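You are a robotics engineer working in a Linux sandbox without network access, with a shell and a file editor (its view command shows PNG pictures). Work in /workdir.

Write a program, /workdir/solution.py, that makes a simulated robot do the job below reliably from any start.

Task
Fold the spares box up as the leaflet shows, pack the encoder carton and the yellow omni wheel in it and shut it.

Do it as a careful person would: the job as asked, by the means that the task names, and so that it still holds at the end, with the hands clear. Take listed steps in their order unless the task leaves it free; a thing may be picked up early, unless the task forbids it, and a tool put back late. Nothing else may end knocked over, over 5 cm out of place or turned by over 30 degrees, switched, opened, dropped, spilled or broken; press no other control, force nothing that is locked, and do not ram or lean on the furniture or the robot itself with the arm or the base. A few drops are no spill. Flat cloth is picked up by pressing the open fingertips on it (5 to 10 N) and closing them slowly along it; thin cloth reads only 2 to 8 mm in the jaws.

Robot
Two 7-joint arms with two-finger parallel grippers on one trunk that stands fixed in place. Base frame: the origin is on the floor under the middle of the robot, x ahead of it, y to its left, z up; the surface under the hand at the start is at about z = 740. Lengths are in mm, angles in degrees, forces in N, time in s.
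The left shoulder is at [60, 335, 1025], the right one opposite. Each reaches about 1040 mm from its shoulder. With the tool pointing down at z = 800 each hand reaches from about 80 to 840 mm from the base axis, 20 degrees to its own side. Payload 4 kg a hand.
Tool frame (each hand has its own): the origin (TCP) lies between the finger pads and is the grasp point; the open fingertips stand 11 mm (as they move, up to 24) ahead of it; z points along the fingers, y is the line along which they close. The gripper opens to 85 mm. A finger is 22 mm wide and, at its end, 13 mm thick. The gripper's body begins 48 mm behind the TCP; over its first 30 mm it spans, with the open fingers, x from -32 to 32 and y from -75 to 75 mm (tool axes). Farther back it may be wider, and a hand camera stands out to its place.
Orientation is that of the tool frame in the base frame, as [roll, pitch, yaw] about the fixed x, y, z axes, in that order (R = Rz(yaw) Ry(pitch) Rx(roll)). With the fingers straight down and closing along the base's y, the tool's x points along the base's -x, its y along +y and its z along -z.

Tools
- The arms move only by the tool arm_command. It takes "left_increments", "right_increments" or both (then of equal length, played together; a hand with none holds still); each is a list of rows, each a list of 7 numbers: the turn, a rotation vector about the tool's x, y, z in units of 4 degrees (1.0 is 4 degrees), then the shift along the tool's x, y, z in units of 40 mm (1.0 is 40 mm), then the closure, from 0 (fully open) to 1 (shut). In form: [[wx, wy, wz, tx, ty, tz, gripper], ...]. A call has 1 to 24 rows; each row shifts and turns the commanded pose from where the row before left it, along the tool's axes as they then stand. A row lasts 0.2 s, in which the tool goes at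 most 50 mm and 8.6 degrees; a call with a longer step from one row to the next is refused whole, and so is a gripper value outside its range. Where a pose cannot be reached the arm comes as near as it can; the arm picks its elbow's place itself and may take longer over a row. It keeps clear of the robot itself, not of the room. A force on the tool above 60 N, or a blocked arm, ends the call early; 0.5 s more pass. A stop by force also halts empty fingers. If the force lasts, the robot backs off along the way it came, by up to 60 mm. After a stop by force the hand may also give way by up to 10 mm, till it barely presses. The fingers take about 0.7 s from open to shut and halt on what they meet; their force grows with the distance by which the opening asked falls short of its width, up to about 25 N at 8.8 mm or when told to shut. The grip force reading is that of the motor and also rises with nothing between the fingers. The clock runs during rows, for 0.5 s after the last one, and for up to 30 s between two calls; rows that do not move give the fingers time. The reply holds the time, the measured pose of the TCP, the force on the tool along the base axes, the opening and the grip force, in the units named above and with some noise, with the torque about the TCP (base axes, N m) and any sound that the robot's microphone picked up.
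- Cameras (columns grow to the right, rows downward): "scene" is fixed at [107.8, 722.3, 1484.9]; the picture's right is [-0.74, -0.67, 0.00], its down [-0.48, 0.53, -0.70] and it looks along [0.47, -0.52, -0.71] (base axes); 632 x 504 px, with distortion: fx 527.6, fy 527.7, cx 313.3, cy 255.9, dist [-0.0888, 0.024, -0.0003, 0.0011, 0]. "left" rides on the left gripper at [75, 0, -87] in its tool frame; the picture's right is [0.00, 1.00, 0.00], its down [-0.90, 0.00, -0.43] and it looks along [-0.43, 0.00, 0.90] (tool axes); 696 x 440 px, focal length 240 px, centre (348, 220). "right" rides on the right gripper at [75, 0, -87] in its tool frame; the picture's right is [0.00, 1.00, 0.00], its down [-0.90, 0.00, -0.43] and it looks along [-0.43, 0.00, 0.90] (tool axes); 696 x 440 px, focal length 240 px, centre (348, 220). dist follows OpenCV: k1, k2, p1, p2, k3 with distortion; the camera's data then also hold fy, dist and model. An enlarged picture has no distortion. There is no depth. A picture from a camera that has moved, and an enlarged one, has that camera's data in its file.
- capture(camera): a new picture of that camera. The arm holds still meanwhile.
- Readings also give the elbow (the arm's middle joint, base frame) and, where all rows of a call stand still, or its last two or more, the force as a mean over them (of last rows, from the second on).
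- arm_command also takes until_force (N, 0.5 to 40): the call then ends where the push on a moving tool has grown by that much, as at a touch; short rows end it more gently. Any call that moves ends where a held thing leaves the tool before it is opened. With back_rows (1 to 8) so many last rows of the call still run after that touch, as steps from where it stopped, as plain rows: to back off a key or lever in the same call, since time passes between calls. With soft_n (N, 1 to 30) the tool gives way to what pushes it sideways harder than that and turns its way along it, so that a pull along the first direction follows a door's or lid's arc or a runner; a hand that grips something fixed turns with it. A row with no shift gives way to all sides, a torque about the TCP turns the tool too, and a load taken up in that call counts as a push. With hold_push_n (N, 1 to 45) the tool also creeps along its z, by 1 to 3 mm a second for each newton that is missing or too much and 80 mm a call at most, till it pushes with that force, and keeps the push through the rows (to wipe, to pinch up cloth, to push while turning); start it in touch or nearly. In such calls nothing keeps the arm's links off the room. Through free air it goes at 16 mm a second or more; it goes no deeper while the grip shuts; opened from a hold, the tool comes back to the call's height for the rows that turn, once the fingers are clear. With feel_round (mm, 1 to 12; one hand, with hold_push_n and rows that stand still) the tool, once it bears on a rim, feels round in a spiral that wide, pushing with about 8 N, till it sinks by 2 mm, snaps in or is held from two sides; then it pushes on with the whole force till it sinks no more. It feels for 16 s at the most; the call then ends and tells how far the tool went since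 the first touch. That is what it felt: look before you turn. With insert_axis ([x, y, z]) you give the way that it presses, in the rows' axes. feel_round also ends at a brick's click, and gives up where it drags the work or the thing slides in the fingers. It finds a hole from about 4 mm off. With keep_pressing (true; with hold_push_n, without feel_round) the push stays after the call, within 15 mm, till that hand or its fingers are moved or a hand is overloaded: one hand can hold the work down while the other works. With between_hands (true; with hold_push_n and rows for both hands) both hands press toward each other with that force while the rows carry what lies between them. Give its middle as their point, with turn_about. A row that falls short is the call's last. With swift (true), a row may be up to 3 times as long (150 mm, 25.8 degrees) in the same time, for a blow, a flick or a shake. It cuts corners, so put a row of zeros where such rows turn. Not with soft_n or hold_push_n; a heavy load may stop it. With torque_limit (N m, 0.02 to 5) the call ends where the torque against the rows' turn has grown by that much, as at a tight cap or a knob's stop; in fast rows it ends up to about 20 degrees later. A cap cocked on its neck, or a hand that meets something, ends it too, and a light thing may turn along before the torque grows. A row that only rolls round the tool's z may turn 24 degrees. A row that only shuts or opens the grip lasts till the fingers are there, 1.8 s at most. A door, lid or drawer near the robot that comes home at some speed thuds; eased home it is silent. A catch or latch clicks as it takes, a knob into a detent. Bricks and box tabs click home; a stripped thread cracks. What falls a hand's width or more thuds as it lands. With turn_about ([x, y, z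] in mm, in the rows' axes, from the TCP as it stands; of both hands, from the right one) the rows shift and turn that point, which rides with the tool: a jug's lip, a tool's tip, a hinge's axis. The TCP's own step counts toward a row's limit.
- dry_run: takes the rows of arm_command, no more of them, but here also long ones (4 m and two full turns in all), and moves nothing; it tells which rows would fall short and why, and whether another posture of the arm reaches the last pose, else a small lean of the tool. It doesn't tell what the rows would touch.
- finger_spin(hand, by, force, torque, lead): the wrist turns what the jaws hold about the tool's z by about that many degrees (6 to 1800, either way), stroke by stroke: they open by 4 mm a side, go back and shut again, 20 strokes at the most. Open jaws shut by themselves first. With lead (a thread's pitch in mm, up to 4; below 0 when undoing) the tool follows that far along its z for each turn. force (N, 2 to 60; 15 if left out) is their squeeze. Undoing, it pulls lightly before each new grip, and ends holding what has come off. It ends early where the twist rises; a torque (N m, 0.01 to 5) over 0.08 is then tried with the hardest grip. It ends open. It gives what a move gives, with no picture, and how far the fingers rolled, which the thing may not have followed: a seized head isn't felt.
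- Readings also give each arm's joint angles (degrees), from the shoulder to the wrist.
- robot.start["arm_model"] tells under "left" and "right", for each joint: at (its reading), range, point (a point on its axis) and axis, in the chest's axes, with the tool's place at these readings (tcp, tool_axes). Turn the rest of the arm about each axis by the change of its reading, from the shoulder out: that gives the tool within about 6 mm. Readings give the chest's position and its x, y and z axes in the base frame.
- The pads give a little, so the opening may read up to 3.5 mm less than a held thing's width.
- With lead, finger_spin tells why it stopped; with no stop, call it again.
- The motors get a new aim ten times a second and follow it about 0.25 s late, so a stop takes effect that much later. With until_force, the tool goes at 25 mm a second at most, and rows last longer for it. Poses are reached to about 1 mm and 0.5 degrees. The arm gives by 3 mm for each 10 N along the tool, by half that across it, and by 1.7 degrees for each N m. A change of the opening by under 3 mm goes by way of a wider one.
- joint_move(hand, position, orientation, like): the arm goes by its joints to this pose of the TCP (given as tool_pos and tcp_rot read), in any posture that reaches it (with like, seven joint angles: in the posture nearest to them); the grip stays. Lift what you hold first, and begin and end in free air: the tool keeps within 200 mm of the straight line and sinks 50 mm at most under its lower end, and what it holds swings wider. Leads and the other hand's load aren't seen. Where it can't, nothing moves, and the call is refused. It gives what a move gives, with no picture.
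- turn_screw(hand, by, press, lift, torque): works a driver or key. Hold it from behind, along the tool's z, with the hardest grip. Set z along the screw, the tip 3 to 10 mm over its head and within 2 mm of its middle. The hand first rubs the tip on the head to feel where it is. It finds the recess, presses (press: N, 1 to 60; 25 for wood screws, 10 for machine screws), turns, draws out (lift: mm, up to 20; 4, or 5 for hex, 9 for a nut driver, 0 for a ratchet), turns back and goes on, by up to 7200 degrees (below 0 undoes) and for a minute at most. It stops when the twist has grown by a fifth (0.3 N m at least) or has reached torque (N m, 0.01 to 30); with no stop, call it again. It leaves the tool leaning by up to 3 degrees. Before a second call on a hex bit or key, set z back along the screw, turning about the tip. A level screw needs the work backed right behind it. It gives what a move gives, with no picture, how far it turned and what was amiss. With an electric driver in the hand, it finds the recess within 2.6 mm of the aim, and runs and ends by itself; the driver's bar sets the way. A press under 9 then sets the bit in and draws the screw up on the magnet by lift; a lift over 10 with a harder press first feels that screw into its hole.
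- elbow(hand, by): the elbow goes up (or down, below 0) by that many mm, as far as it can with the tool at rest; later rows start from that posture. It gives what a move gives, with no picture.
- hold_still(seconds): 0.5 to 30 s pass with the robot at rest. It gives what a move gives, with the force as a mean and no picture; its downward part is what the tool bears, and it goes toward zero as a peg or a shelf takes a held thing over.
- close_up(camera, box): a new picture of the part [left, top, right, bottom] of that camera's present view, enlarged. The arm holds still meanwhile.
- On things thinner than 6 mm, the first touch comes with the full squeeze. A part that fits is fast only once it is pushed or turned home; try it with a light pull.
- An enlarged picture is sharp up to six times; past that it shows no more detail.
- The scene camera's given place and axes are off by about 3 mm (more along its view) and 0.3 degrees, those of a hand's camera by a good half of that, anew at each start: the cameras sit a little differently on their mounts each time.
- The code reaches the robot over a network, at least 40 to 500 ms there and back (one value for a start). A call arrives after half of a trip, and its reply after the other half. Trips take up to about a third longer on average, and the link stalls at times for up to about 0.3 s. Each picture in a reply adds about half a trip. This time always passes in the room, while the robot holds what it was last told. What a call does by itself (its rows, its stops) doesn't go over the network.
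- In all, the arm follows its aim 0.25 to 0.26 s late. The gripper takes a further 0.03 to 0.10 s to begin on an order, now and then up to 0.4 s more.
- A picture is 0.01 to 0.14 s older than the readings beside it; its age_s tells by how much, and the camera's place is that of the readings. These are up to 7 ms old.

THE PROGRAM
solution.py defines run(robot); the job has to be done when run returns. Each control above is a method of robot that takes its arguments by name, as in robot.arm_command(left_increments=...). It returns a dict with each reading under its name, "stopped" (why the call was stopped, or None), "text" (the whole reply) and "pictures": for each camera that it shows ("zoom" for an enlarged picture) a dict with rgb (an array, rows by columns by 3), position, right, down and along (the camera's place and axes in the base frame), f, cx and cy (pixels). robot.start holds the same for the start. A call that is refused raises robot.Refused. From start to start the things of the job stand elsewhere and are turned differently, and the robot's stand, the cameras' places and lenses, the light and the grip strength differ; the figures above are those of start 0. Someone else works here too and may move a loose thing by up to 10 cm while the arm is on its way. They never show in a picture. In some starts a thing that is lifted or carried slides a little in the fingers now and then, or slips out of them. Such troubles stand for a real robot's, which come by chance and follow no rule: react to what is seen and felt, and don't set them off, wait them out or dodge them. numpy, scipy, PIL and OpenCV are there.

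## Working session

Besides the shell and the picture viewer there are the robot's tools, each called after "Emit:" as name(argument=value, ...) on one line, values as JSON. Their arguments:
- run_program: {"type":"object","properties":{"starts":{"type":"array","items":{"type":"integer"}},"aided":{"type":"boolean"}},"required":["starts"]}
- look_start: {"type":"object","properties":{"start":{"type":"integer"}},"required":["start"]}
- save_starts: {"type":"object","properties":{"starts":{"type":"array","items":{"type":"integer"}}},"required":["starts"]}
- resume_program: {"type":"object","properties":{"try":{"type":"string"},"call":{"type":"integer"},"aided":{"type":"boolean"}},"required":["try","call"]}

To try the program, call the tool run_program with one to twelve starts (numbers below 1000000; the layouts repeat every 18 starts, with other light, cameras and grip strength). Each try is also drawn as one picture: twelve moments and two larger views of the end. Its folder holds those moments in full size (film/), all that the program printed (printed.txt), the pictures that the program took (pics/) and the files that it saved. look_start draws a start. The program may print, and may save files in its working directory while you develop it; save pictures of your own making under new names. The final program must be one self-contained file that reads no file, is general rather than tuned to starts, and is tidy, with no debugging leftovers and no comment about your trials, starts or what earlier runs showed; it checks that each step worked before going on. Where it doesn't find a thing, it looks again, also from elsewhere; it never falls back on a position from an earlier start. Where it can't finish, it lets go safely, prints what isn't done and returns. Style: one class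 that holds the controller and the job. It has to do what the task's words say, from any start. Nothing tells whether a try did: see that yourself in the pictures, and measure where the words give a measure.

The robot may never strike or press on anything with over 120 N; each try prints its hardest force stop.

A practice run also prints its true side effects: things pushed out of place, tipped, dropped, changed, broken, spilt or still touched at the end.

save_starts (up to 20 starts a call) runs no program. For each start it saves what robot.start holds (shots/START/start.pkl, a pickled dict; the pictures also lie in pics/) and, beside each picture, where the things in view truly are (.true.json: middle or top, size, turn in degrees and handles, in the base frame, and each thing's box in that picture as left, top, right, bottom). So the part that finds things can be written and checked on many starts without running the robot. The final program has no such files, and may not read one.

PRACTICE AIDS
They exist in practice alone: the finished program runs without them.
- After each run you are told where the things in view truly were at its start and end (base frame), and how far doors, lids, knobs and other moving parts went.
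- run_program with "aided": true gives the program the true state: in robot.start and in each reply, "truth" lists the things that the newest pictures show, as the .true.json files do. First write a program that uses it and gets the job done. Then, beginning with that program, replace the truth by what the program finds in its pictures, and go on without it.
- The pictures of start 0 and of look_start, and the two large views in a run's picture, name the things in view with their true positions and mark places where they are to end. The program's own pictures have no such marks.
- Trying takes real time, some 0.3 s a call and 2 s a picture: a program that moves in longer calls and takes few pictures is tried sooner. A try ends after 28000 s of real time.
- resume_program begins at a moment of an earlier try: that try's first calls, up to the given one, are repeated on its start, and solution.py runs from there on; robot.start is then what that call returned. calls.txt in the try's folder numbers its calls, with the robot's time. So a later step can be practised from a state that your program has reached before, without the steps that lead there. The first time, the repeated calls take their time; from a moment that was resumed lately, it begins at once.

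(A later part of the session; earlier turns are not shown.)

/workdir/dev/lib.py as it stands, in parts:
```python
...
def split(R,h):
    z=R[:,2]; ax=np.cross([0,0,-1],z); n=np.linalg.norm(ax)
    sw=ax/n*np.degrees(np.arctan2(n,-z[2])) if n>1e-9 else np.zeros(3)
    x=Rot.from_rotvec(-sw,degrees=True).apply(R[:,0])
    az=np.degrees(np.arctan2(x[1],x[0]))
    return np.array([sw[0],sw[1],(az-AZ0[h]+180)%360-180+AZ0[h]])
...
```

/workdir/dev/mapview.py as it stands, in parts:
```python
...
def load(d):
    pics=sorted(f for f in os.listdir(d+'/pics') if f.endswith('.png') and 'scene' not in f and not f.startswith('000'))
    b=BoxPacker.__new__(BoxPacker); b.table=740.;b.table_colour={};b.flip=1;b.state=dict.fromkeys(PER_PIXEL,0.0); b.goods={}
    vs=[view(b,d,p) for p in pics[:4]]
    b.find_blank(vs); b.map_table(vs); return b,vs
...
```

View /workdir/runs/083_start120/film.png

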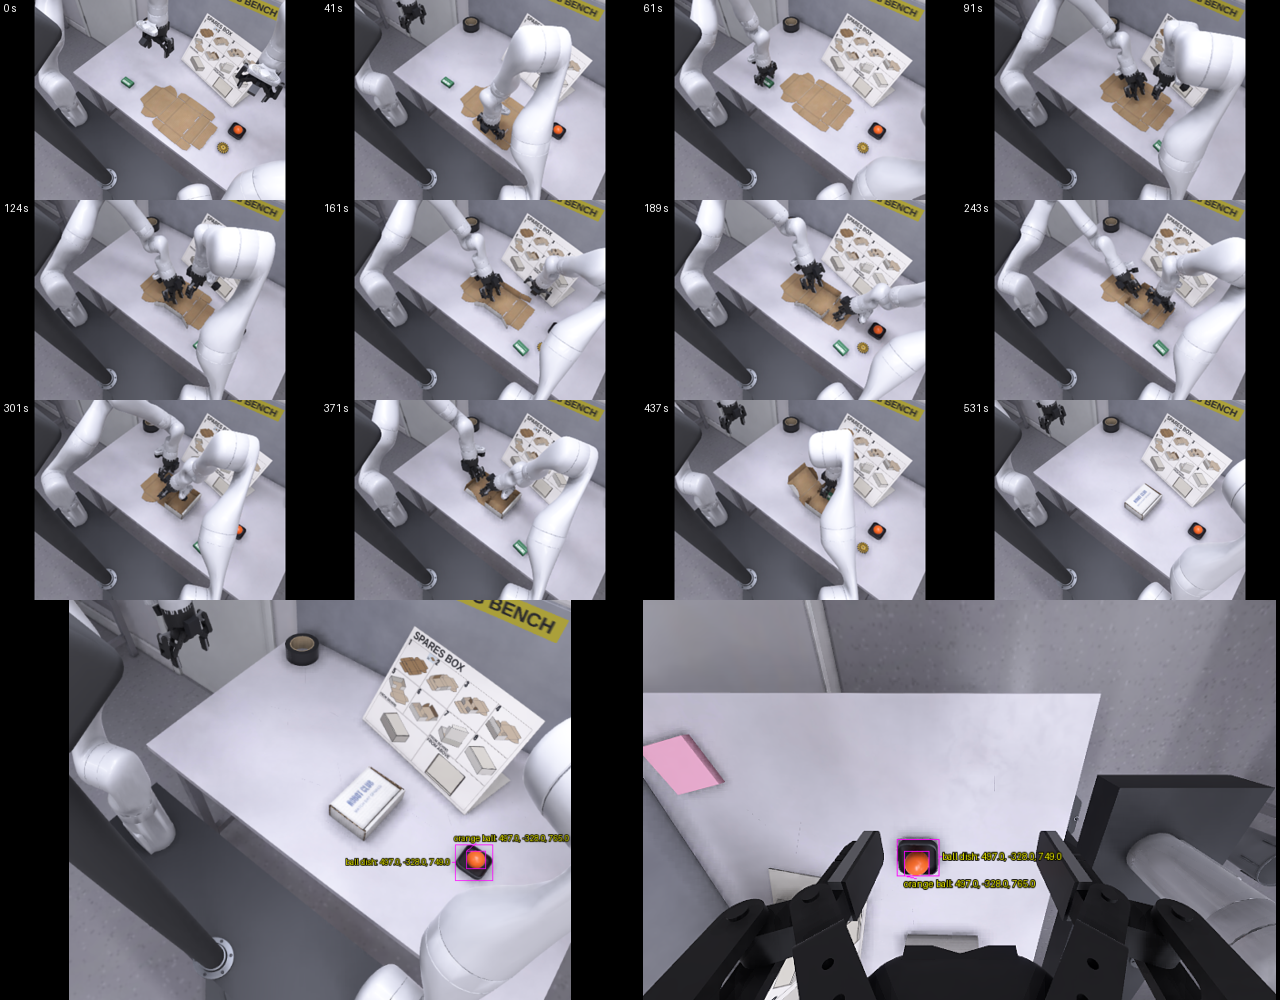

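```bash
cd /workdir; cat runs/083_start120/printed.txt; tail -25 runs/083_start120/calls.txt; ls runs/083_start120/pics | tail -20; sed -n 420,760p solution.py
```

```text
Stopped: the box is not to be seen. Not done: shutting the box.
230 485.8 s arm_command
231 488.6 s arm_command
232 490.3 s arm_command
233 492.2 s arm_command
234 493.6 s arm_command
235 495.0 s arm_command
236 496.2 s arm_command
237 497.1 s arm_command
238 500.1 s arm_command
239 503.2 s arm_command
240 504.6 s arm_command
241 505.4 s arm_command
242 508.8 s arm_command
243 510.5 s arm_command
244 510.6 s capture
245 511.8 s arm_command
246 516.4 s arm_command
247 517.6 s arm_command
248 518.5 s arm_command
249 519.9 s arm_command
250 520.0 s capture
251 524.6 s arm_command
252 528.6 s arm_command
253 529.6 s arm_command
254 531.2 s arm_command
223_right.json
223_right.png
227_right.json
227_right.png
238_right.json
238_right.png
245_right.json
245_right.png
248_right.json
248_right.png
259_right.json
259_right.png
261_right.json
261_right.png
263_right.json
263_right.png
283_right.json
283_right.png
290_right.json
290_right.png
            for i, j, outward in CUT_EDGES[name]:
                outward = turn[:, :2] @ outward
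                if outward @ middle[i] < 0:
                    yield middle[[i, j, j, i]] + np.outer([1, 1, -1, -1], near), outward, True

    def render(self, view, state, window, scale):
        """Where the view would show the card's brown, in a window (left, top, right, bottom)."""
        size = np.rint(np.subtract(window[2:], window[:2]) * scale).astype(int)
        brown, nearness = np.zeros((2, size[1], size[0]), np.float32)
        f, centre = view['f'] * scale, (np.array([view['cx'], view['cy']]) - window[:2]) * scale - 0.5
        xs, ys = (((np.arange(n) - c) / f).astype(np.float32) for n, c in zip(size, centre))
        for corners, normal, is_brown in self.faces(state, *self.camera(view, state)):
            depth = corners[:, 2]
            if depth.min() < 10:
                continue
            pixels = corners[:, :2] / depth[:, None] * f + centre
            low = np.clip(pixels.min(0), 0, size).astype(int)
            high = np.clip(pixels.max(0) + 2, 0, size).astype(int)
            if (high <= low).any():
                continue
            cut = np.s_[low[1]:high[1], low[0]:high[0]]
            mask = np.zeros(brown[cut].shape, np.uint8)
            cv2.fillConvexPoly(mask, np.rint((pixels - low) * 16).astype(np.int32), 1, cv2.LINE_8, 4)
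            a, b, c = (normal / (normal @ corners[0] or 1e-6)).tolist()
            near = np.clip(a * xs[cut[1]] + (b * ys[cut[0], None] + c), 1 / depth.max(), 1 / depth.min())
            front = (mask > 0) & (near > nearness[cut])
            np.copyto(nearness[cut], near, 'unsafe', front)
            brown[cut][front] = is_brown
        return brown

    def comparer(self, view, coarse):
        """A function that gives the differences between a state's look and the view, `coarse` px apart."""
        height, width = view['brown'].shape
        origin, axes = self.box_frame()
        reach = 150 + 12 * coarse
        corners = np.array(list(product((-reach, reach), (-reach - 20, reach + 110), (0, 60)))) @ axes.T + origin
        pixels = self.project(view, corners)
        low = np.clip(pixels.min(0), 0, (width - 40, height - 40)).astype(int)
        high = np.clip(pixels.max(0), low + 40, (width, height)).astype(int)
        size = tuple(np.rint((high - low) / coarse).astype(int))

        def shrunk(image):
            return cv2.resize(image, size, interpolation=cv2.INTER_AREA)

        cut = np.s_[low[1]:high[1], low[0]:high[0]]
        seen, usable = shrunk(view['brown'][cut]), shrunk(view['usable'][cut]) ** 2

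        def differences(state):
            drawn = shrunk(self.render(view, state, (*low, *high), min(2, 3 / coarse)))
            return cv2.GaussianBlur((drawn - seen) * usable, (0, 0), 0.8).ravel()

        return differences

    def fit(self, views, doubts, levels=(6, 3, 3, 1.5, 1.5)):
        """Fits the parts of the state named in `doubts` (name: how far off it may be) to the views."""
        names, doubt = list(doubts), np.array(list(doubts.values()), float)
        before = np.array([self.state[name] for name in names])
        unit = np.array([PER_PIXEL[name] for name in names])
        for coarse in levels:
            now = np.array([self.state[name] for name in names])
            normal, pull = np.diag(1 / doubt ** 2), (before - now) / doubt ** 2
            for view in views:
                differences = self.comparer(view, coarse)
                slopes = np.array([(differences({**self.state, name: value + step})
                                    - differences({**self.state, name: value - step})) / (2 * step)
                                   for name, value, step in zip(names, now, unit * coarse * 0.6)])
                normal += slopes @ slopes.T * coarse ** 2
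                pull -= slopes @ differences(self.state) * coarse ** 2
            change = np.linalg.solve(normal, pull)
            self.state.update(zip(names, now + np.clip(change, -4 * unit * coarse, 4 * unit * coarse)))

    def choose(self, views, options, coarse=4):
        """Takes over the option (some values of the state) that looks most like the views."""
        comparers = [self.comparer(view, coarse) for view in views]
        self.state.update(min(options, key=lambda option: sum(
            np.abs(differences({**self.state, **option})).sum() for differences in comparers)))

    def mismatch(self, view):
        """How much brown is missing or too much at and around the box, as a share of what is expected."""
        drawn = self.render(view, self.state, (0, 0, *view['brown'].shape[::-1]), 1)
        near = cv2.dilate(drawn, np.ones((61, 61))) * view['usable']
        return ((abs(drawn - view['brown']) * near).sum() + 100) / ((drawn * near).sum() + 1)

    def find_blank(self, views):
        """Finds the flat blank anywhere in the views."""
        brown = np.max([self.on_table(view, view['brown'] * view['usable']) for view in views], axis=0) > 0.5
        labels, count = ndimage.label(ndimage.binary_opening(brown, iterations=3))
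        sizes = np.bincount(labels.ravel())[1:]
        if count == 0 or sizes.max() * CELL ** 2 < 30000:
            return False
        middle = CELLS[labels == 1 + sizes.argmax()].mean(0)
        self.state.update(x=middle[0], y=middle[1])
        self.choose(views, [dict(zip(POSE, (*middle - 35 * cs(heading), heading)))
                            for heading in range(0, 360, 10)], 16)
        self.fit(views, dict(x=100, y=100, heading=30), (16, 12, 8, 6, 3, 3))
        return min(self.mismatch(view) for view in views) < 0.15

    def find_good(self, view, name, z=0):
        """(x, y, azimuth of its length, width) of a thing that the view shows z over the table, or None."""
        length, width, low, high = GOODS[name]
        mask = view[name]
        gap = int(np.clip(2000 / (view['position'][2] - self.table - z), 2, 14))
        labels, count = ndimage.label(cv2.dilate(mask.astype(np.uint8), np.ones((gap, gap), np.uint8)))
        found, most = None, 12
        for label in range(1, count + 1):
            pixels = np.argwhere(mask & (labels == label))[:, ::-1].astype(np.int32)
            if len(pixels) <= most:
                continue
            hull = cv2.convexHull(pixels)[:, 0]
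            outlines = [self.back_project(view, hull, z + height).astype(np.float32) for height in (low, high)]
            area, common = cv2.intersectConvexConvex(*outlines)
            if (0.15 if z else 0.3) < area / (length * width) < 1.7:
                (x, y), sides, angle = cv2.minAreaRect(common)
                if max(sides) < 1.4 * length and lookup(self.on_top, (x, y)) > -30:
                    found, most = np.array([x, y, angle + 90 * (sides[0] < sides[1]), min(sides)]), len(pixels)
        return found

    def locate(self, views, name):
        """Notes a good's place from the view that shows it most squarely; tells whether any shows it."""
        finds = [(self.find_good(view, name), view['position'][:2]) for view in views]
        finds = [(np.linalg.norm(found[:2] - eye), tuple(found)) for found, eye in finds if found is not None]
        if finds:
            self.goods[name] = np.array(min(finds)[1])
        return bool(finds)

    def bare_table(self, view):
        """The map cells that the view shows as bare table."""
        colour = cv2.GaussianBlur(view['colour'], (0, 0), 1.0)
        slope = np.hypot(*np.gradient(colour[..., 2]))
        plain = (slope < 0.016) & (np.abs(colour[..., :2]).max(2) < 0.06) & (colour[..., 2] > -0.9)
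        labels = self.on_table(view, ndimage.label(ndimage.binary_opening(plain, iterations=2))[0]).astype(int)
        # the floor is as plain as the table, so only what lies beside the blank's middle counts
        blank = placed(BLANK_RIM, self.box_pose())
        beside = (CELLS[..., 0] < 560) & (abs(CELLS[..., 1]) < 420) | (clearance(footprint(blank)) < 70)
        votes = np.bincount(labels[beside & (CELLS[..., 0] > min(blank[:, 0].mean(), 450))])
        return (labels > 0) & np.isin(labels, np.flatnonzero(votes > 150))

    def map_table(self, views):
        """Maps the table top and what stands on it, apart from the blank and the two goods."""
        bare = np.any([self.bare_table(view) for view in views], axis=0)
        top = footprint(CELLS[bare])
        self.on_top = clearance(~top)
        for name in GOODS:
            if self.locate(views, name):
                bare |= np.linalg.norm(CELLS - self.goods[name][:2], axis=-1) < 48
        bare |= clearance(footprint(placed(BLANK_RIM, self.box_pose()))) < 10
        overhang = (self.on_top < 12) & (CELLS[..., 0] < 400)
        self.room = clearance(ndimage.binary_opening(~bare & ~overhang, iterations=2))

    def find_everything(self, views):
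        if not self.find_blank(views):
            return False
        self.map_table(views)
        return len(self.goods) == len(GOODS)

    def survey(self, find, what):
        """Looks over the whole table with both hand cameras, and again from elsewhere till `find` succeeds."""
        self.move_both({hand: [self.raised(hand, 345)] for hand in SIDE})
        for x in (450, 370, 520):
            views = []
            for y in (400, 150):
                self.move_both({hand: [self.upright(x, k * y, 330, k * 90)] for hand, k in SIDE.items()})
                views += [self.shoot(hand) for hand in SIDE]
            if find(views):
                return
        raise Trouble(f'{what} is not to be seen')

    def look(self, hand, u, v, panels=(), z=40, poses=()):
        """Takes the hand's camera over (u, v) and measures the box; `panels` may stand at any angle."""
        origin, axes = self.box_frame()
        azimuth = lean_and_azimuth(self.aim[hand][1], hand)[2]
        x, y = (origin + axes @ (u, v, 0))[:2] - CAMERA_OUT * cs(azimuth)
        self.move(hand, [self.raised(hand, self.clear_z), self.upright(x, y, self.clear_z + z, azimuth)])
        if np.linalg.norm(self.measured(hand)[0] - self.aim[hand][0]) > 2:
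            self.take_aim(hand)
        view = self.shoot(hand)
        self.measure(view, panels, poses)
        return view

    def measure(self, view, panels=(), poses=()):
        """Fits the box to a view, from its last place or else from anywhere near it."""
        self.bent += [name for name in (*panels, *(poses[0] if poses else ())) if name not in self.bent]
        before, fits = dict(self.state), []
        for lost in (False, True):
            if lost:
                x, y, heading = self.box_pose()
                shifts = range(-120, 121, 20)
                self.choose([view], [dict(x=x + dx, y=y + dy, heading=heading + turn)
                                     for dx, dy, turn in product(shifts, shifts, (-20, 0, 20))], 16)
                self.fit([view], dict(x=40, y=40, heading=20), (16, 12, 8))
            self.fit([view], dict(x=10, y=10, heading=4), (8, 5))
            self.choose([view], [{}, *poses])
            for name in 2 * list(panels):
                angles = range(-50 if name[0] == 'ear' else 0, 121, 10)
                self.choose([view], [{}] + [{name: angle} for angle in angles])
            self.fit([view], dict(x=10, y=10, heading=4) | dict.fromkeys(self.bent, 6), (4, 3, 1.5, 1.5))
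            fits.append((self.mismatch(view), dict(self.state)))
            if fits[-1][0] < 0.12:
                break
        mismatch, state = min(fits, key=lambda fit: fit[0])
        self.state = state if mismatch < 0.25 else before
        if mismatch >= 0.25:
            raise Trouble('the box is not to be seen')

    def calibrate(self):
        """Learns how the cameras sit on the hands, from the flat blank seen from several sides."""
        views = []
        for turned in (0, 1):
            self.move_both({hand: [self.raised(hand, 190), self.pose(
                (CAMERA_OUT * (turned - 1), 40 + self.outward(hand) * 125, 180),
                turned * 90 * self.outward(hand), width=OPEN)] for hand in SIDE})
            views += [self.shoot(hand) for hand in SIDE]
        self.fit(views, dict(x=20, y=20, heading=5), (8, 4))
        self.fit(views, dict(x=20, y=20, heading=5) | MOUNT, (3, 1.5, 1.5))

    # ------------------------------------------------ making room for the work

    @staticmethod
    def reach(hand, points):
        """How far inside its reach the hand is, upright over points [..., (x, y)] of the table."""
        distance = np.linalg.norm(points - SHOULDER[hand], axis=-1)
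        return np.minimum(distance - 240, 728 - distance)

    def goods_gaps(self, points):
        """For each good, the gap between it and the nearest of the points [..., n, (x, y)]."""
        return np.array([np.linalg.norm(points - good[:2], axis=-1).min(-1) - 38 for good in self.goods.values()])

    def free_space(self, name):
        """Each map cell's distance from all that stands on the table, apart from that good and a flat blank."""
        others = [np.linalg.norm(CELLS - good[:2], axis=-1) - 38 for key, good in self.goods.items() if key != name]
        box = [clearance(footprint(placed(BOX_RIM, self.box_pose())))] if self.bent else []
        return np.min([self.room, *others, *box], axis=0)

    def free_spot(self, name, hand, gap=np.inf, surcharge=0):
        """The nearest spot at which the hand can grip a good freely; `gap` maps what else is in the way."""
        space = np.minimum(np.min([self.free_space(name), self.on_top - 15, CELLS[..., 0] - 230], axis=0), gap)
        cost = (np.linalg.norm(CELLS - self.goods[name][:2], axis=-1) + 20 * np.maximum(75 - space, 0)
                + 100 * np.maximum(15 - self.reach(hand, CELLS), 0) + surcharge)
        return CELLS[np.unravel_index(cost.argmin(), cost.shape)]

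    def spot_cost(self, poses):
        """How ill places of the blank suit the folding, which needs a hand at each of its ends."""
        area = placed(WORK_AREA, poses)
        tight = np.maximum(12 - lookup(self.room, area).min(-1), 0) + np.maximum(-lookup(self.on_top, area).min(-1), 0)
        return (((poses[..., 0] - 470) / 25) ** 2 + (poses[..., 1] / 45) ** 2
                + (wrap(poses[..., 2] - 90, 180) / 5) ** 2 + tight + 3 * (self.goods_gaps(area) < 10).sum(0))

    def route(self, goal):
        """The best way for the blank to a goal, by one pose between, as (cost, poses)."""
        start = self.box_pose()
        goal = np.array([*goal[:2], start[2] + wrap(goal[2] - start[2])])
        shifts = range(-150, 151, 30)
        vias = np.array([(*(start + goal)[:2] / 2 + (dx, dy), start[2] + share * (goal[2] - start[2]))
                         for dx, dy, share in product(shifts, shifts, (0, 0.25, 0.5, 0.75, 1))])[:, None]
        t = np.linspace(0, 1, 13)[:, None]
        ways = np.concatenate([start + t * (vias - start), vias + t[1:] * (goal - vias)], axis=1)
        rims = placed(BLANK_RIM, ways)
        sweep = np.linalg.norm(np.diff(rims, axis=1), axis=-1).max(-1)
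        tight = (np.maximum(30 - lookup(self.room, rims).min(-1), 0)
                 + np.maximum(90 - lookup(self.on_top, ways[..., :2]), 0))
        cost = (sweep * (1 + (tight[:, 1:] / 12) ** 2)).sum(1) / 120 + 3 * (self.goods_gaps(rims).min(-1) < 15).sum(0)
        return cost.min(), ways[cost.argmin()]

    def plan(self):
        """The way of the blank to a good place for folding; only its present pose if it lies well."""
        options = []
        for heading in (90, -90):
            goals = np.array(list(product(range(410, 541, 10), range(-160, 161, 10),
                                          range(heading - 10, heading + 11, 5))), float)
            costs = self.spot_cost(goals)
            cost, way = self.route(goals[costs.argmin()])
            options.append((cost + costs.min(), way))
        options.append((self.spot_cost(self.box_pose()) - 1, self.box_pose()[None]))
        return min(options, key=lambda option: option[0])[1]

    def clear_way(self, way, arrived):
        """Sets a good aside if blank or fingers would meet it; tells whether it moved one.

        Once the blank has arrived, both goods go to its front, to be carried low and not over the raised lid.
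        """
        swept = np.any([footprint(points) for points in (*placed(BLANK_RIM, way), placed(WORK_RIM, way[-1]))], axis=0)
        gap, behind = clearance(swept), (CELLS - way[-1, :2]) @ cs(way[-1, 2])
        for name, good in self.goods.items():
            if lookup(gap, good[:2]) > 42 and not (arrived and lookup(behind, good[:2]) > 0):
                continue
            hand = 'left' if good[1] > way[-1, 1] else 'right'
            self.stand_aside(self.other(hand))
            self.pick(name, hand)
            self.put_down(name, hand, self.free_spot(name, hand, gap - 10, 20 * arrived * np.maximum(behind + 110, 0)))
            self.search(name, hand)
            return True
        return False

    def drag(self, way):
        """Slides the blank along the first stretch of a way, with open fingers on one of its sides."""
        way = way[:max(2, np.argmin([*(abs(way[:, 2] - way[0, 2]) <= 32), False]))]
        options = []
        for hand, su, camera in product(SIDE, (1, -1), (90, -90)):
            spots = placed([(105 * su, 0)], way)[:, 0]
            azimuths = way[:, 2] + camera * su + 0.15 * (way[:, 2] - way[0, 2])
            azimuths += wrap(azimuths[0] + 20 * SIDE[hand]) - 20 * SIDE[hand] - azimuths[0]
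            merit = min(self.reach(hand, spots).min(), 3 * (lookup(self.on_top, spots).min() - 45),
                        5 * (145 - abs(azimuths + 20 * SIDE[hand]).max()), 150)
            options.append((merit - 100 * (camera < 0) + 0.1 * SIDE[hand] * spots[:, 1].mean(), hand, spots, azimuths))
        _, hand, spots, azimuths = max(options, key=lambda option: option[0])
        self.stand_aside(self.other(hand))
        before = self.box_pose()
        self.move(hand, [self.raised(hand, 150), self.upright(*spots[0], 140, azimuths[0])])
        self.find_flat(hand)
        if moved(before, self.box_pose()) > 15:
            return
        self.press(hand, lambda z: self.upright(*spots[0], z, azimuths[0]), CARD, 12)
        z = self.aim[hand][0][2] - self.table - tip_ahead(OPEN)
        self.move(hand, [self.upright(*spot, z, azimuth) for spot, azimuth in zip(spots, azimuths)] + [STAY], 20)
        self.state.update(zip(POSE, way[-1]))
        self.rise(hand, 190)
        self.find_flat(hand)

    def find_flat(self, hand):
        """Measures the flat blank from where the hand is, else from above the whole table."""
        view = self.shoot(hand)
        self.fit([view], dict(x=30, y=30, heading=10), (12, 8, 5, 3))
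        if self.mismatch(view) > 0.15:
            self.survey(self.find_blank, 'the flat blank')

    def bring_blank(self):
        """Clears the way and drags the blank along it; tells whether it then lies across the robot's front."""
        for _ in range(18):
            way = self.plan()
            arrived = moved(way[0], way[-1]) < 8
            if self.clear_way(way, arrived):
                continue
            if arrived:
                break
            self.drag(way)
        return abs(wrap(self.state['heading'] - 90, 180)) < 20

    def lay_out(self):
        """Finds everything and brings the blank to where both hands can work on it."""
        self.move_both({hand: [self.raised(hand, 345)] for hand in SIDE})
        for hand in sorted(SIDE, key=lambda hand: -abs(self.aim[hand][0][1])):
```

```bash
cd /workdir && sed -n 1130,1439p solution.py
```

```text
                self.search(name, hand)
                continue
            self.goods[name] = found
            if np.linalg.norm(found[:2] - spot) > 15:
                continue
            azimuth, square = self.grip_azimuth(name, hand, inside)
            opening, z = (size + 12, CARD) if inside else (min(size + 30, OPEN), 0)
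            if square and self.grip(name, hand, azimuth, opening, size + 6, z):
                return
            if not square and self.grip(name, hand, azimuth, OPEN, OPEN - 5):
                self.put_down(name, hand, self.free_spot(name, hand))
        raise Trouble(f'the {name} cannot be picked up')

    def release(self, hand, width):
        self.carrying = False
        self.move(hand, [(None, None, width), STAY, STAY])
        self.move(hand, [self.raised(hand, self.aim[hand][0][2] - self.table + 25)], 15)
        self.rise(hand)

    def carry(self, name, hand, way, down):
        """Carries the gripped good along a way and sets it down; notes if it left the fingers before."""
        grip = self.readings[hand + '_width']
        self.dropped = True
        with suppress(Trouble):
            self.move(hand, way, 25)
            if self.readings[hand + '_width'] > 12:
                self.move(hand, [down], until_force=4)
                self.dropped = self.readings[hand + '_width'] < 12
        self.goods[name][:2] = self.aim[hand][0][:2]
        self.release(hand, min(grip + 6, OPEN))

    def put_down(self, name, hand, spot):
        """Takes the good that was just gripped to a spot of the table, low where the way is free."""
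        position, axes, _ = self.aim[hand]
        *lean, azimuth = lean_and_azimuth(axes, hand)
        turned = leaning(lean, np.clip(azimuth, *easy_azimuth(hand, spot) + np.array([-90, 90])))
        line = np.linspace(self.goods[name][:2], spot, 20)
        up = 0 if lookup(self.free_space(name), line).min() > 42 else 45
        way = [(position + (0, 0, up), axes, 0)] + [(position + (*spot - line[0], z), turned, 0) for z in (up, -5, -15)]
        self.carry(name, hand, way[:-1], way[-1])

    def in_tray(self, name, spare=0):
        u, v = self.in_box(self.goods[name][:2])
        return abs(u) < 62 + spare and abs(v - 2) < 32 + spare

    def look_inside(self, hand, name):
        found = self.find_good(self.look(hand, 0, 40 * self.outward(hand), z=0), name, CARD)
        if found is None:
            self.search(name, hand)
        else:
            self.goods[name] = found

    def lay_flat(self, hand, name):
        """Tips a good over that may have come to stand or lean at the front wall."""
        u, v = self.in_box(self.goods[name][:2])
        if abs(u) < 85 and abs(v + 52) < 42:
            sweep = [(-52 + out * np.sign(v + 52), z) for out, z in ((-28, 130), (-28, 55), (50, 55), (50, 130))]
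            self.move(hand, [self.pose((u, *at), 90 * self.outward(hand)) for at in sweep], 15)
            self.look_inside(hand, name)

    def nudge(self, name, u):
        """Slides a good that lies in the tray to (u, 2) under the fingertips, while the front wall is pinned."""
        hand, at = self.lid_hand, self.in_box(self.goods[name][:2])
        start = np.clip(at, (-58, -8), (58, 14))

        def over(spot, z):
            return self.pose((*spot, z), 0, (0, 10))

        self.hold(self.front_hand, 0, -64, 47, push=10)
        self.move(hand, [self.raised(hand, self.clear_z), over(start, 150), over(start, 80)])
        if self.move(hand, [over(start, z) for z in range(28, 12, -3)], until_force=2)['stopped']:
            end = start + (u, 2) - at
            end += 3 * np.sign(end - start)
            self.move(hand, [STAY, STAY, over(end, self.pad_tip(hand, 0)[2]), STAY], 4, hold_push_n=3)
            self.take_aim(hand)
        self.stand_aside(hand)
        self.let_go()
        self.look_inside(self.front_hand, name)

    def centre_for_grip(self, name):
        """Makes room for the fingers beside a good in the tray; tells whether it is still there."""
        self.look_inside(self.front_hand, name)
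        u, v = self.in_box(self.goods[name][:2])
        if self.in_tray(name) and v > -22 and abs(u - SET_AT[name]) > 7:
            self.nudge(name, SET_AT[name])
        if not self.in_tray(name, 14):
            return False
        # the fingers keep off the front wall, at which the good may lean
        self.goods[name][:2] += max(-30 - self.in_box(self.goods[name][:2])[1], 0) * cs(self.state['heading'])
        return True

    def pack(self, name, lean=0):
        """Sets a good down in the tray; a lean along u keeps the knuckles off the side wall."""
        inside = self.in_tray(name, 14)
        hand = self.front_hand if inside else 'left' if self.goods[name][1] > self.state['y'] else 'right'
        self.stand_aside(self.other(hand))
        self.pick(name, hand, inside)
        v = self.in_box(self.goods[name][:2])[1]
        size, over = GOODS[name][1], 70 if v < 60 else 150
        stations = [(-125, over)] * int(v < -90) + [(2, over), (2, 58), (2, 6.5)]
        way = [self.pose((SET_AT[name], *at), 90 * self.outward(hand), (lean, 0), size)[:2] + (0,) for at in stations]
        self.carry(name, hand, [self.raised(hand, over + tip_ahead(size))] + way[:-1], way[-1])
        self.look_inside(hand, name)
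        if self.dropped:
            self.lay_flat(hand, name)
        return self.in_tray(name) and not self.dropped

    def carton_beyond(self, u):
        """Whether the carton was set down in the tray, along the sides and with its middle beyond u."""
        return (self.in_tray(CARTON) and not self.dropped and self.in_box(self.goods[CARTON][:2])[0] > u
                and abs(wrap(self.goods[CARTON][2] - self.state['heading'], 180)) < 30)

    def nearer_hand(self):
        return min(SIDE, key=lambda hand: np.linalg.norm(self.in_box(self.aim[hand][0][:2])))

    def push_carton_aside(self):
        """Slides the carton to the far side, a finger behind it and one outside the wall, to leave room."""
        hand = self.nearer_hand()
        v = np.clip(self.in_box(self.goods[CARTON][:2])[1], -12, 16)

        def astride(u, z, width=OPEN):
            return self.pose((u, v, z), 90 * self.outward(hand), width=width, pad=0)

        self.move(hand, [self.raised(hand, self.clear_z), astride(92, 160), astride(92, 30), astride(82.5, 30)])
        pushed = not self.move(hand, [astride(82.5, 13)], until_force=4)['stopped']
        if pushed:
            self.move(hand, [astride(83.5, 13, width) for width in (80, 75, 70, 65, 60, 56, 56, 56)])
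        width = 64 if pushed else OPEN
        self.move(hand, [astride(87, 15 if pushed else 30, width), STAY, astride(88, 70, width)], 20)
        self.look_inside(hand, CARTON)

    def place_carton(self):
        """Sets the carton down where a finger can get behind it, then slides it aside."""
        if not self.carton_beyond(18 + 8 * (self.attempt % 2)):
            self.pack(CARTON, lean=-6)
        if self.carton_beyond(18):
            self.push_carton_aside()
        return self.carton_beyond(44)

    def clear_of_walls(self, name):
        """Whether a good leaves room for the lid's wings and flap, which go down along the walls."""
        (u, v), (length, width) = self.in_box(self.goods[name][:2]), GOODS[name][:2]
        c, s = abs(cs((self.goods[name][2] - self.state['heading']) * (name == CARTON)))
        return abs(u) + (width * c + length * s) / 2 < 74 and v - (length * c + width * s) / 2 > -41

    def arrange(self, name):
        """Checks that a good is still in the tray, and slides it off a wall that it has come too near."""
        self.look_inside(self.nearer_hand(), name)
        if not self.in_tray(name, 14):
            self.pack(name)
        elif not self.clear_of_walls(name):
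            self.nudge(name, STAYS_AT[name])
        return self.in_tray(name) and self.clear_of_walls(name) and not self.dropped

    # -------------------------------------------------------------- shutting

    def in_front(self, v, z, lean=25):
        return self.pose((0, v, z), -90, (0, -lean), x=-11)

    def shifted(self, pose, v, z, wider=0):
        return pose[0] + self.box_frame()[1] @ (0, v, z), pose[1], min(pose[2] + wider, OPEN)

    def steadying(self):
        """The way of the front hand to the front wall, where it keeps the box from sliding."""
        return [self.in_front(-70, 46, 38), self.in_front(-58.5, 44, 38)]

    def lower_lid(self, most_force):
        """One hand lowers the lid while the other steadies the box and then tucks the flap in."""
        hand, helper, point, in_front = self.lid_hand, self.front_hand, self.lid_point, self.in_front

        def on_flap(lid, flap):
            return in_front(*point(90, lid, 28, flap))

        def on_lid(lid, camera=90):
            return self.pose((0, *point(90, lid, 80) + 11 * abs(cs(lid + 32)[0]) * cs(lid) - (2, 0)), camera, (0, 32))

        def spreading(width, lean, r):
            return self.pose((0, *point(90, 58, r)), 0, (0, lean), width, -90)

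        def spanning(lid, z=38):
            """One finger on the lid and the other behind the back wall."""
            span = (58.3, z) - point(90, lid, 72)
            return self.pose((0, 58.3, z), 0, (0, np.degrees(np.arctan2(-span[1], span[0]))), np.hypot(*span), 90)

        def together(way, helper_way):
            self.move_both({hand: way + [STAY] * 2, helper: helper_way + [STAY] * 2}, 20)
            if np.linalg.norm(self.force(hand)) > most_force:
                raise Trouble('the lid meets something')

        self.move_both({hand: [self.raised(hand, self.clear_z), self.behind_lid(220, 160)],
                        helper: [self.raised(helper, self.clear_z), in_front(-80, 120, 38)]})
        if self.state['lid'] < 20:
            under = np.clip(self.state['back'] + self.state['lid'] - 6, 8, 30)
            self.move_both({hand: [self.round_back(r, under) for r in (175, 135)], helper: self.steadying()}, 30)
            together([self.round_back(135, angle) for angle in (42, 55, 65, 75, 85, 92)], [])
            together([on_lid(lid) for lid in (12, 25, 35, 45, 52, 58)], [])
            together([on_lid(58, camera=0)] + [spreading(width, 29, 76) for width in (10, 25, 40, 55, 70, OPEN)]
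                     + [spreading(OPEN, 36, 72), spanning(58)], [])
        else:
            self.move_both({hand: [self.shifted(spanning(58), 120, z) for z in (100, 0)], helper: self.steadying()})
            together([spanning(58)], [])
        if self.state['lid'] < 72:
            together([], [in_front(-85, 50, 38), in_front(-92, 95, 30), in_front(-75, 112), in_front(-50, 112)])
            together([], [on_flap(58, 50), on_flap(58, 60), on_flap(59, 70)])
            together([spanning(lid) for lid in (59, 61, 62, 63)],
                     [on_flap(60, 81), on_flap(61, 92), on_flap(62, 105), on_flap(63, 120)])
            together([spanning(lid) for lid in (66, 70, 74)],
                     [in_front(-36, 62), in_front(-38, 58), in_front(-40, 56.5)])
            together([spanning(78, 36), spanning(85, 33)], [in_front(-48, 58), in_front(-65, 62)])
        together([spanning(85, 33), spanning(90, 31)] + [STAY] * 8, [])
        self.move(hand, [self.shifted(self.aim[hand], v, z, 6) for v, z in ((4, 15), (30, 110))], 10)

    def ease_lid_back(self):
        """Lets the lid spring open again while the front hand keeps the box from being pushed away by it."""
        hand, helper = self.lid_hand, self.front_hand
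        if self.pad_tip(helper, 0)[2] > 55:
            self.move(helper, [self.shifted(self.aim[helper], -45, 0), *self.steadying()], 15)
        self.move(hand, [self.shifted(self.aim[hand], v, z, 8) for v, z in ((0, 0), (4, 15), (150, 20))], 15)

    def shut(self):
        """Shuts the lid, then feels how high its front edge stands and looks that no inside shows."""
        hand = self.front_hand
        try:
            self.lower_lid(10 + 8 * self.attempt)
        except Trouble:
            self.ease_lid_back()
        self.move(hand, [self.in_front(-100, 130)], 20)
        self.stand_aside(self.lid_hand)
        self.move(hand, [self.raised(hand, self.clear_z), self.pose((0, -60, 160), -90, width=OPEN)])
        view = self.shoot(hand)
        origin, axes = self.box_frame()
        opening = np.array(list(product(range(-65, 66, 5), range(-40, 46, 5), [50]))) @ axes.T + origin
        columns, rows = self.project(view, opening).astype(int).T
        if np.mean(view['brown'][rows, columns]) > 0.2:
            self.measure(view, poses=[dict(back=back, lid=lid, flap=60)
                                      for back, lid in product(range(40, 91, 10), range(0, 61, 10))])
            return False
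        # the fingertips cover both the front wall's top and the lid's edge, so they always meet one of them
        self.move(hand, [self.pose((0, -42, z), -90) for z in (150, 125)])
        self.move(hand, [self.pose((0, -42, z), -90) for z in (62, 57, 54, 51, 48, 45, 42)], 30, until_force=1.5)
        height = self.pad_tip(hand, 0)[2]
        self.rise(hand)
        if height < 44:
            raise Trouble('the box is no longer where it was')
        self.state['lid'] = 90 - np.degrees(np.arctan((height - 50) / 100))
        return height < 55

    # --------------------------------------------------------------- the job

    def fold_sides(self):
        for su in (-1, 1):
            self.repeat(self.fold_side, su, tries=4)

    def fold_ears(self):
        for sv, su in product((-1, 1), (1, -1)):
            self.repeat(self.fold_ear, su, sv)

    def fold_front(self):
        self.repeat(self.square_sides)
        self.repeat(self.crease_front, tries=4)
        self.repeat(self.lock_front, tries=4)

    def fold_lid(self):
        for su in (1, -1):
            self.repeat(self.fold_wing, su, tries=4)
        self.repeat(self.fold_flap, tries=4)

    def fold_back(self):
        self.repeat(self.raise_back)

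    def pack_carton(self):
        self.repeat(self.place_carton, tries=6)

    def pack_wheel(self):
        self.repeat(self.pack, WHEEL, tries=5)

    def shut_box(self):
        for name in GOODS:
            self.repeat(self.arrange, name, tries=5)
        self.repeat(self.shut)

    def steps(self):
        return [('laying the blank out', self.lay_out), ('folding the sides up', self.fold_sides),
                ('folding the ears in', self.fold_ears), ('locking the front wall', self.fold_front),
                ('folding the wings and the flap', self.fold_lid), ('raising the back wall', self.fold_back),
                ('packing the carton', self.pack_carton), ('packing the wheel', self.pack_wheel),
                ('shutting the box', self.shut_box)]

    def finish(self):
        """Lets go of everything and takes both hands away."""
        self.carrying = False
        self.draw_back()
        for hand in (*SIDE, *SIDE):
            with suppress(Trouble, self.robot.Refused):
                self.stand_aside(hand)

    def run(self):
        steps = self.steps()
        try:
            while steps:
                steps[0][1]()
                steps.pop(0)
            print('The box is folded, packed and shut.')
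        except (Trouble, self.robot.Refused) as trouble:
            print(f'Stopped: {trouble}. Not done: {", ".join(name for name, _ in steps)}.')
        self.finish()


def run(robot):
    BoxPacker(robot).run()
```

```bash
cd /workdir && python3 -c "
from PIL import Image
ims=[Image.open(f'runs/083_start120/pics/{n}_right.png') for n in (261,263,283,290)]
W=Image.new('RGB',(696*2,880))
for i,im in enumerate(ims): W.paste(im,((i%2)*696,(i//2)*440))
W.save('/tmp/a.png')"
```

```text
(no output)
```

View /tmp/a.png

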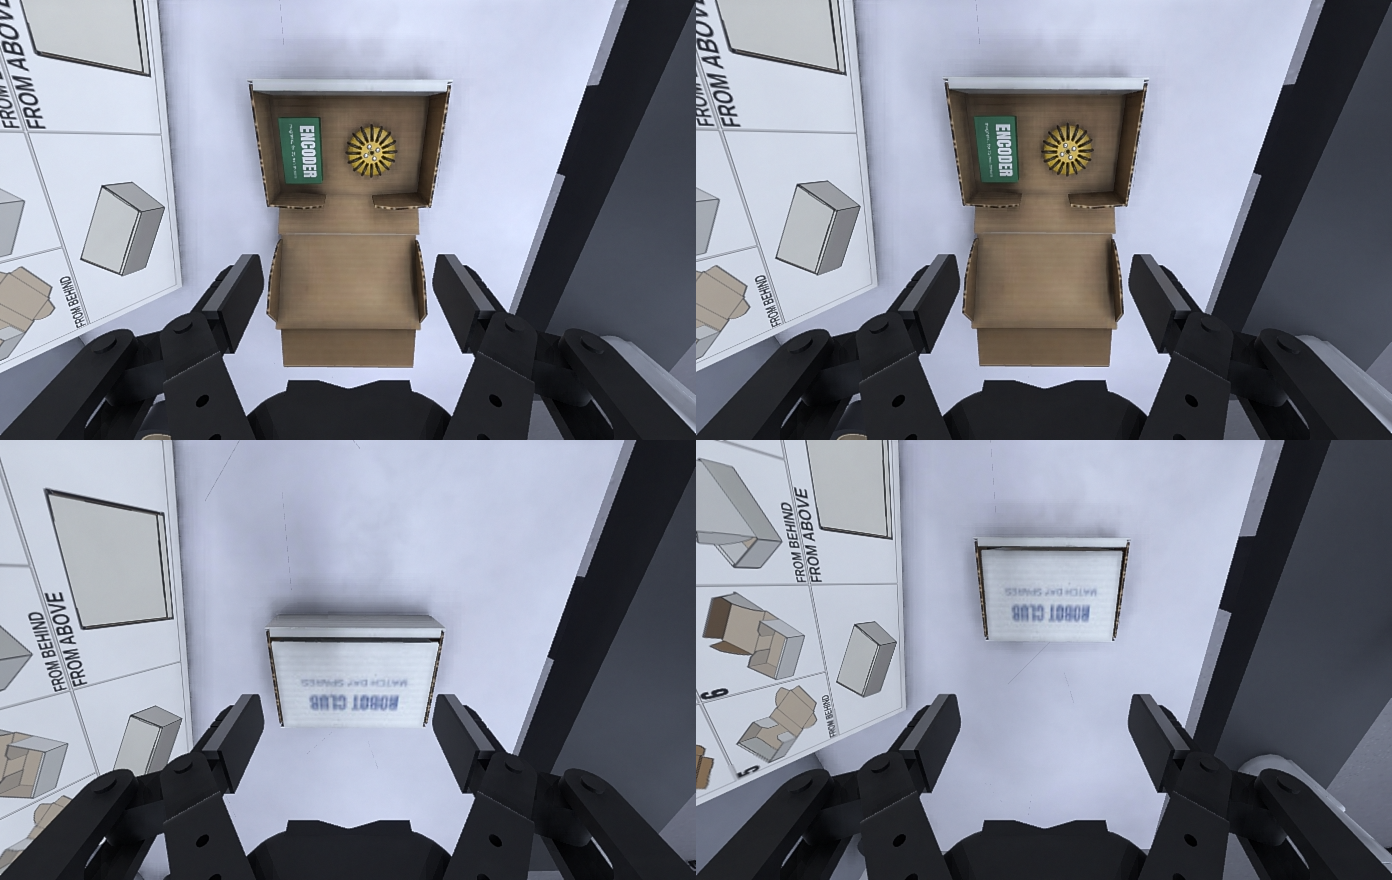

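```bash
cd /workdir && cat runs/083_start120/pics/283_right.json; echo; ls runs/083_start120; cat > /tmp/c.py <<'E'
import json,glob,numpy as np,re
truth={110:(473,-18,0),111:(430,38,177),112:(475,18,-1),113:(478,-2,0),114:(509,30,-2),115:(557,-14,-1),117:(472,-24,-3),120:(463,-31,-2),121:(465,21,-1)}
lid={110:94.6,111:93.2,112:93.8,113:None,114:92.3,115:92.9,117:92.5,120:96.1,121:93.1}
for s,t in truth.items():
    fs=sorted(glob.glob(f'runs/083_start{s}/pics/*.json'))
    f=fs[-2] if s==120 else fs[-1]
    j=json.load(open(f))
    p=np.array(j['position']); a=np.radians(t[2]); v=np.array([-np.sin(a),np.cos(a)]); u=np.array([np.cos(a),np.sin(a)])
    d=p[:2]-t[:2]
    print(s,f.split('/')[-1],'camera in true box frame u %.1f v %.1f'%(d@u,d@v),'lid',lid[s])
E
python3 /tmp/c.py; grep -n "def repeat" -A32 solution.py; grep -n "def draw_back" -A22 solution.py
```

```text
{"position": [465.7, -159.1, 1001.6], "right": [-0.9994, 0.0331, 0.0004], "down": [0.0301, 0.902, 0.4308], "along": [0.0139, 0.4306, -0.9024], "f": 239.9, "cx": 348.0, "cy": 220.0, "age_s": 0.052}
calls.txt
film
film.png
pics
printed.txt
solution.py
110 321_right.json camera in true box frame u 2.7 v -127.1 lid 94.6
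111 305_left.json camera in true box frame u -2.2 v -132.6 lid 93.2
112 302_right.json camera in true box frame u 0.5 v -130.5 lid 93.8
113 333_right.json camera in true box frame u 2.1 v -131.0 lid None
114 365_right.json camera in true box frame u -1.2 v -133.1 lid 92.3
115 316_right.json camera in true box frame u 1.5 v -133.1 lid 92.9
117 308_right.json camera in true box frame u 2.9 v -131.2 lid 92.5
120 283_right.json camera in true box frame u 7.2 v -127.9 lid 96.1
121 303_right.json camera in true box frame u 0.4 v -132.6 lid 93.1
809:    def repeat(self, step, *arguments, tries=3):
810-        """Does a step till it tells that it worked; after trouble the hands draw back first."""
811-        why = 'it does not stay as it should'
812-        for attempt in range(tries):
813-            self.attempt = attempt
814-            try:
815-                if step(*arguments):
816-                    return
817-            except Trouble as trouble:
818-                why = trouble
819-                self.draw_back()
820-                self.stand_aside(self.lid_hand)
821-                self.look(self.front_hand, 0, -60, z=60)
822-        raise Trouble(why)
823-
824-    def draw_back(self):
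825-        self.held = None
826-        for hand in SIDE:
827-            self.take_aim(hand)
828-            if self.aim[hand][0][2] < self.table + self.clear_z:
829-                with suppress(Trouble):
830-                    self.move(hand, [self.raised(hand, self.aim[hand][0][2] - self.table + 20)], 8)
831-                    self.rise(hand)
832-
833-    def beside(self, hinge, azimuth, camera):
834-        """Gives poses with the outer finger's pad so far from a hinge toward `azimuth`, and so high."""
835-        def at(out, z, width=45, lean=12):
836-            return self.pose((*hinge + out * cs(azimuth), z), camera, lean * cs(azimuth), width, azimuth)
837-        return at
838-
839-    def break_crease(self, hand, name, hinge, length, camera, lift, back, rest=12):
840-        """Lifts a flat panel by its edge once, so that it rests high enough for a finger to get under it."""
841-        azimuth = PANELS[name][2]
824:    def draw_back(self):
825-        self.held = None
826-        for hand in SIDE:
827-            self.take_aim(hand)
828-            if self.aim[hand][0][2] < self.table + self.clear_z:
829-                with suppress(Trouble):
830-                    self.move(hand, [self.raised(hand, self.aim[hand][0][2] - self.table + 20)], 8)
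831-                    self.rise(hand)
832-
833-    def beside(self, hinge, azimuth, camera):
834-        """Gives poses with the outer finger's pad so far from a hinge toward `azimuth`, and so high."""
835-        def at(out, z, width=45, lean=12):
836-            return self.pose((*hinge + out * cs(azimuth), z), camera, lean * cs(azimuth), width, azimuth)
837-        return at
838-
839-    def break_crease(self, hand, name, hinge, length, camera, lift, back, rest=12):
840-        """Lifts a flat panel by its edge once, so that it rests high enough for a finger to get under it."""
841-        azimuth = PANELS[name][2]
842-        at = self.beside(np.array(hinge), azimuth, camera)
843-        bite = [(length + out, -3.5) for out in (9, 7, 2, -3, -8, -13, -15, -15)]
844-        self.move(hand, [at(length + 9, z, OPEN, 4.5) for z in (90, 6)])
845-        self.move(hand, [at(*point, OPEN, 4.5) for point in bite + lift] + [STAY] * 2)
846-        if self.force(hand)[:2] @ cs(azimuth) < 2:
```

```bash
cd /workdir && cat > dev/ends.py <<'E'
import sys,glob
from PIL import Image, ImageDraw
run=sys.argv[1]
ds=sorted(glob.glob(f'runs/{run}_start*'))
W=Image.new('RGB',(4*2*200,((len(ds)+3)//4)*260))
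for i,d in enumerate(ds):
    fs=sorted(f for f in glob.glob(d+'/pics/*.png') if 'scene' not in f)
    for k,f in enumerate(fs[-2:]):
        im=Image.open(f).convert('RGB').crop((248-20,40,448+20,352)).resize((200,260))
        ImageDraw.Draw(im).text((3,3),d.split('start')[1]+' '+f.split('/')[-1][:3],fill=(255,0,0))
        W.paste(im,((i%4)*400+k*200,(i//4)*260))
W.save('/tmp/ends.png')
E
python3 dev/ends.py 083
```

```text
(no output)
```

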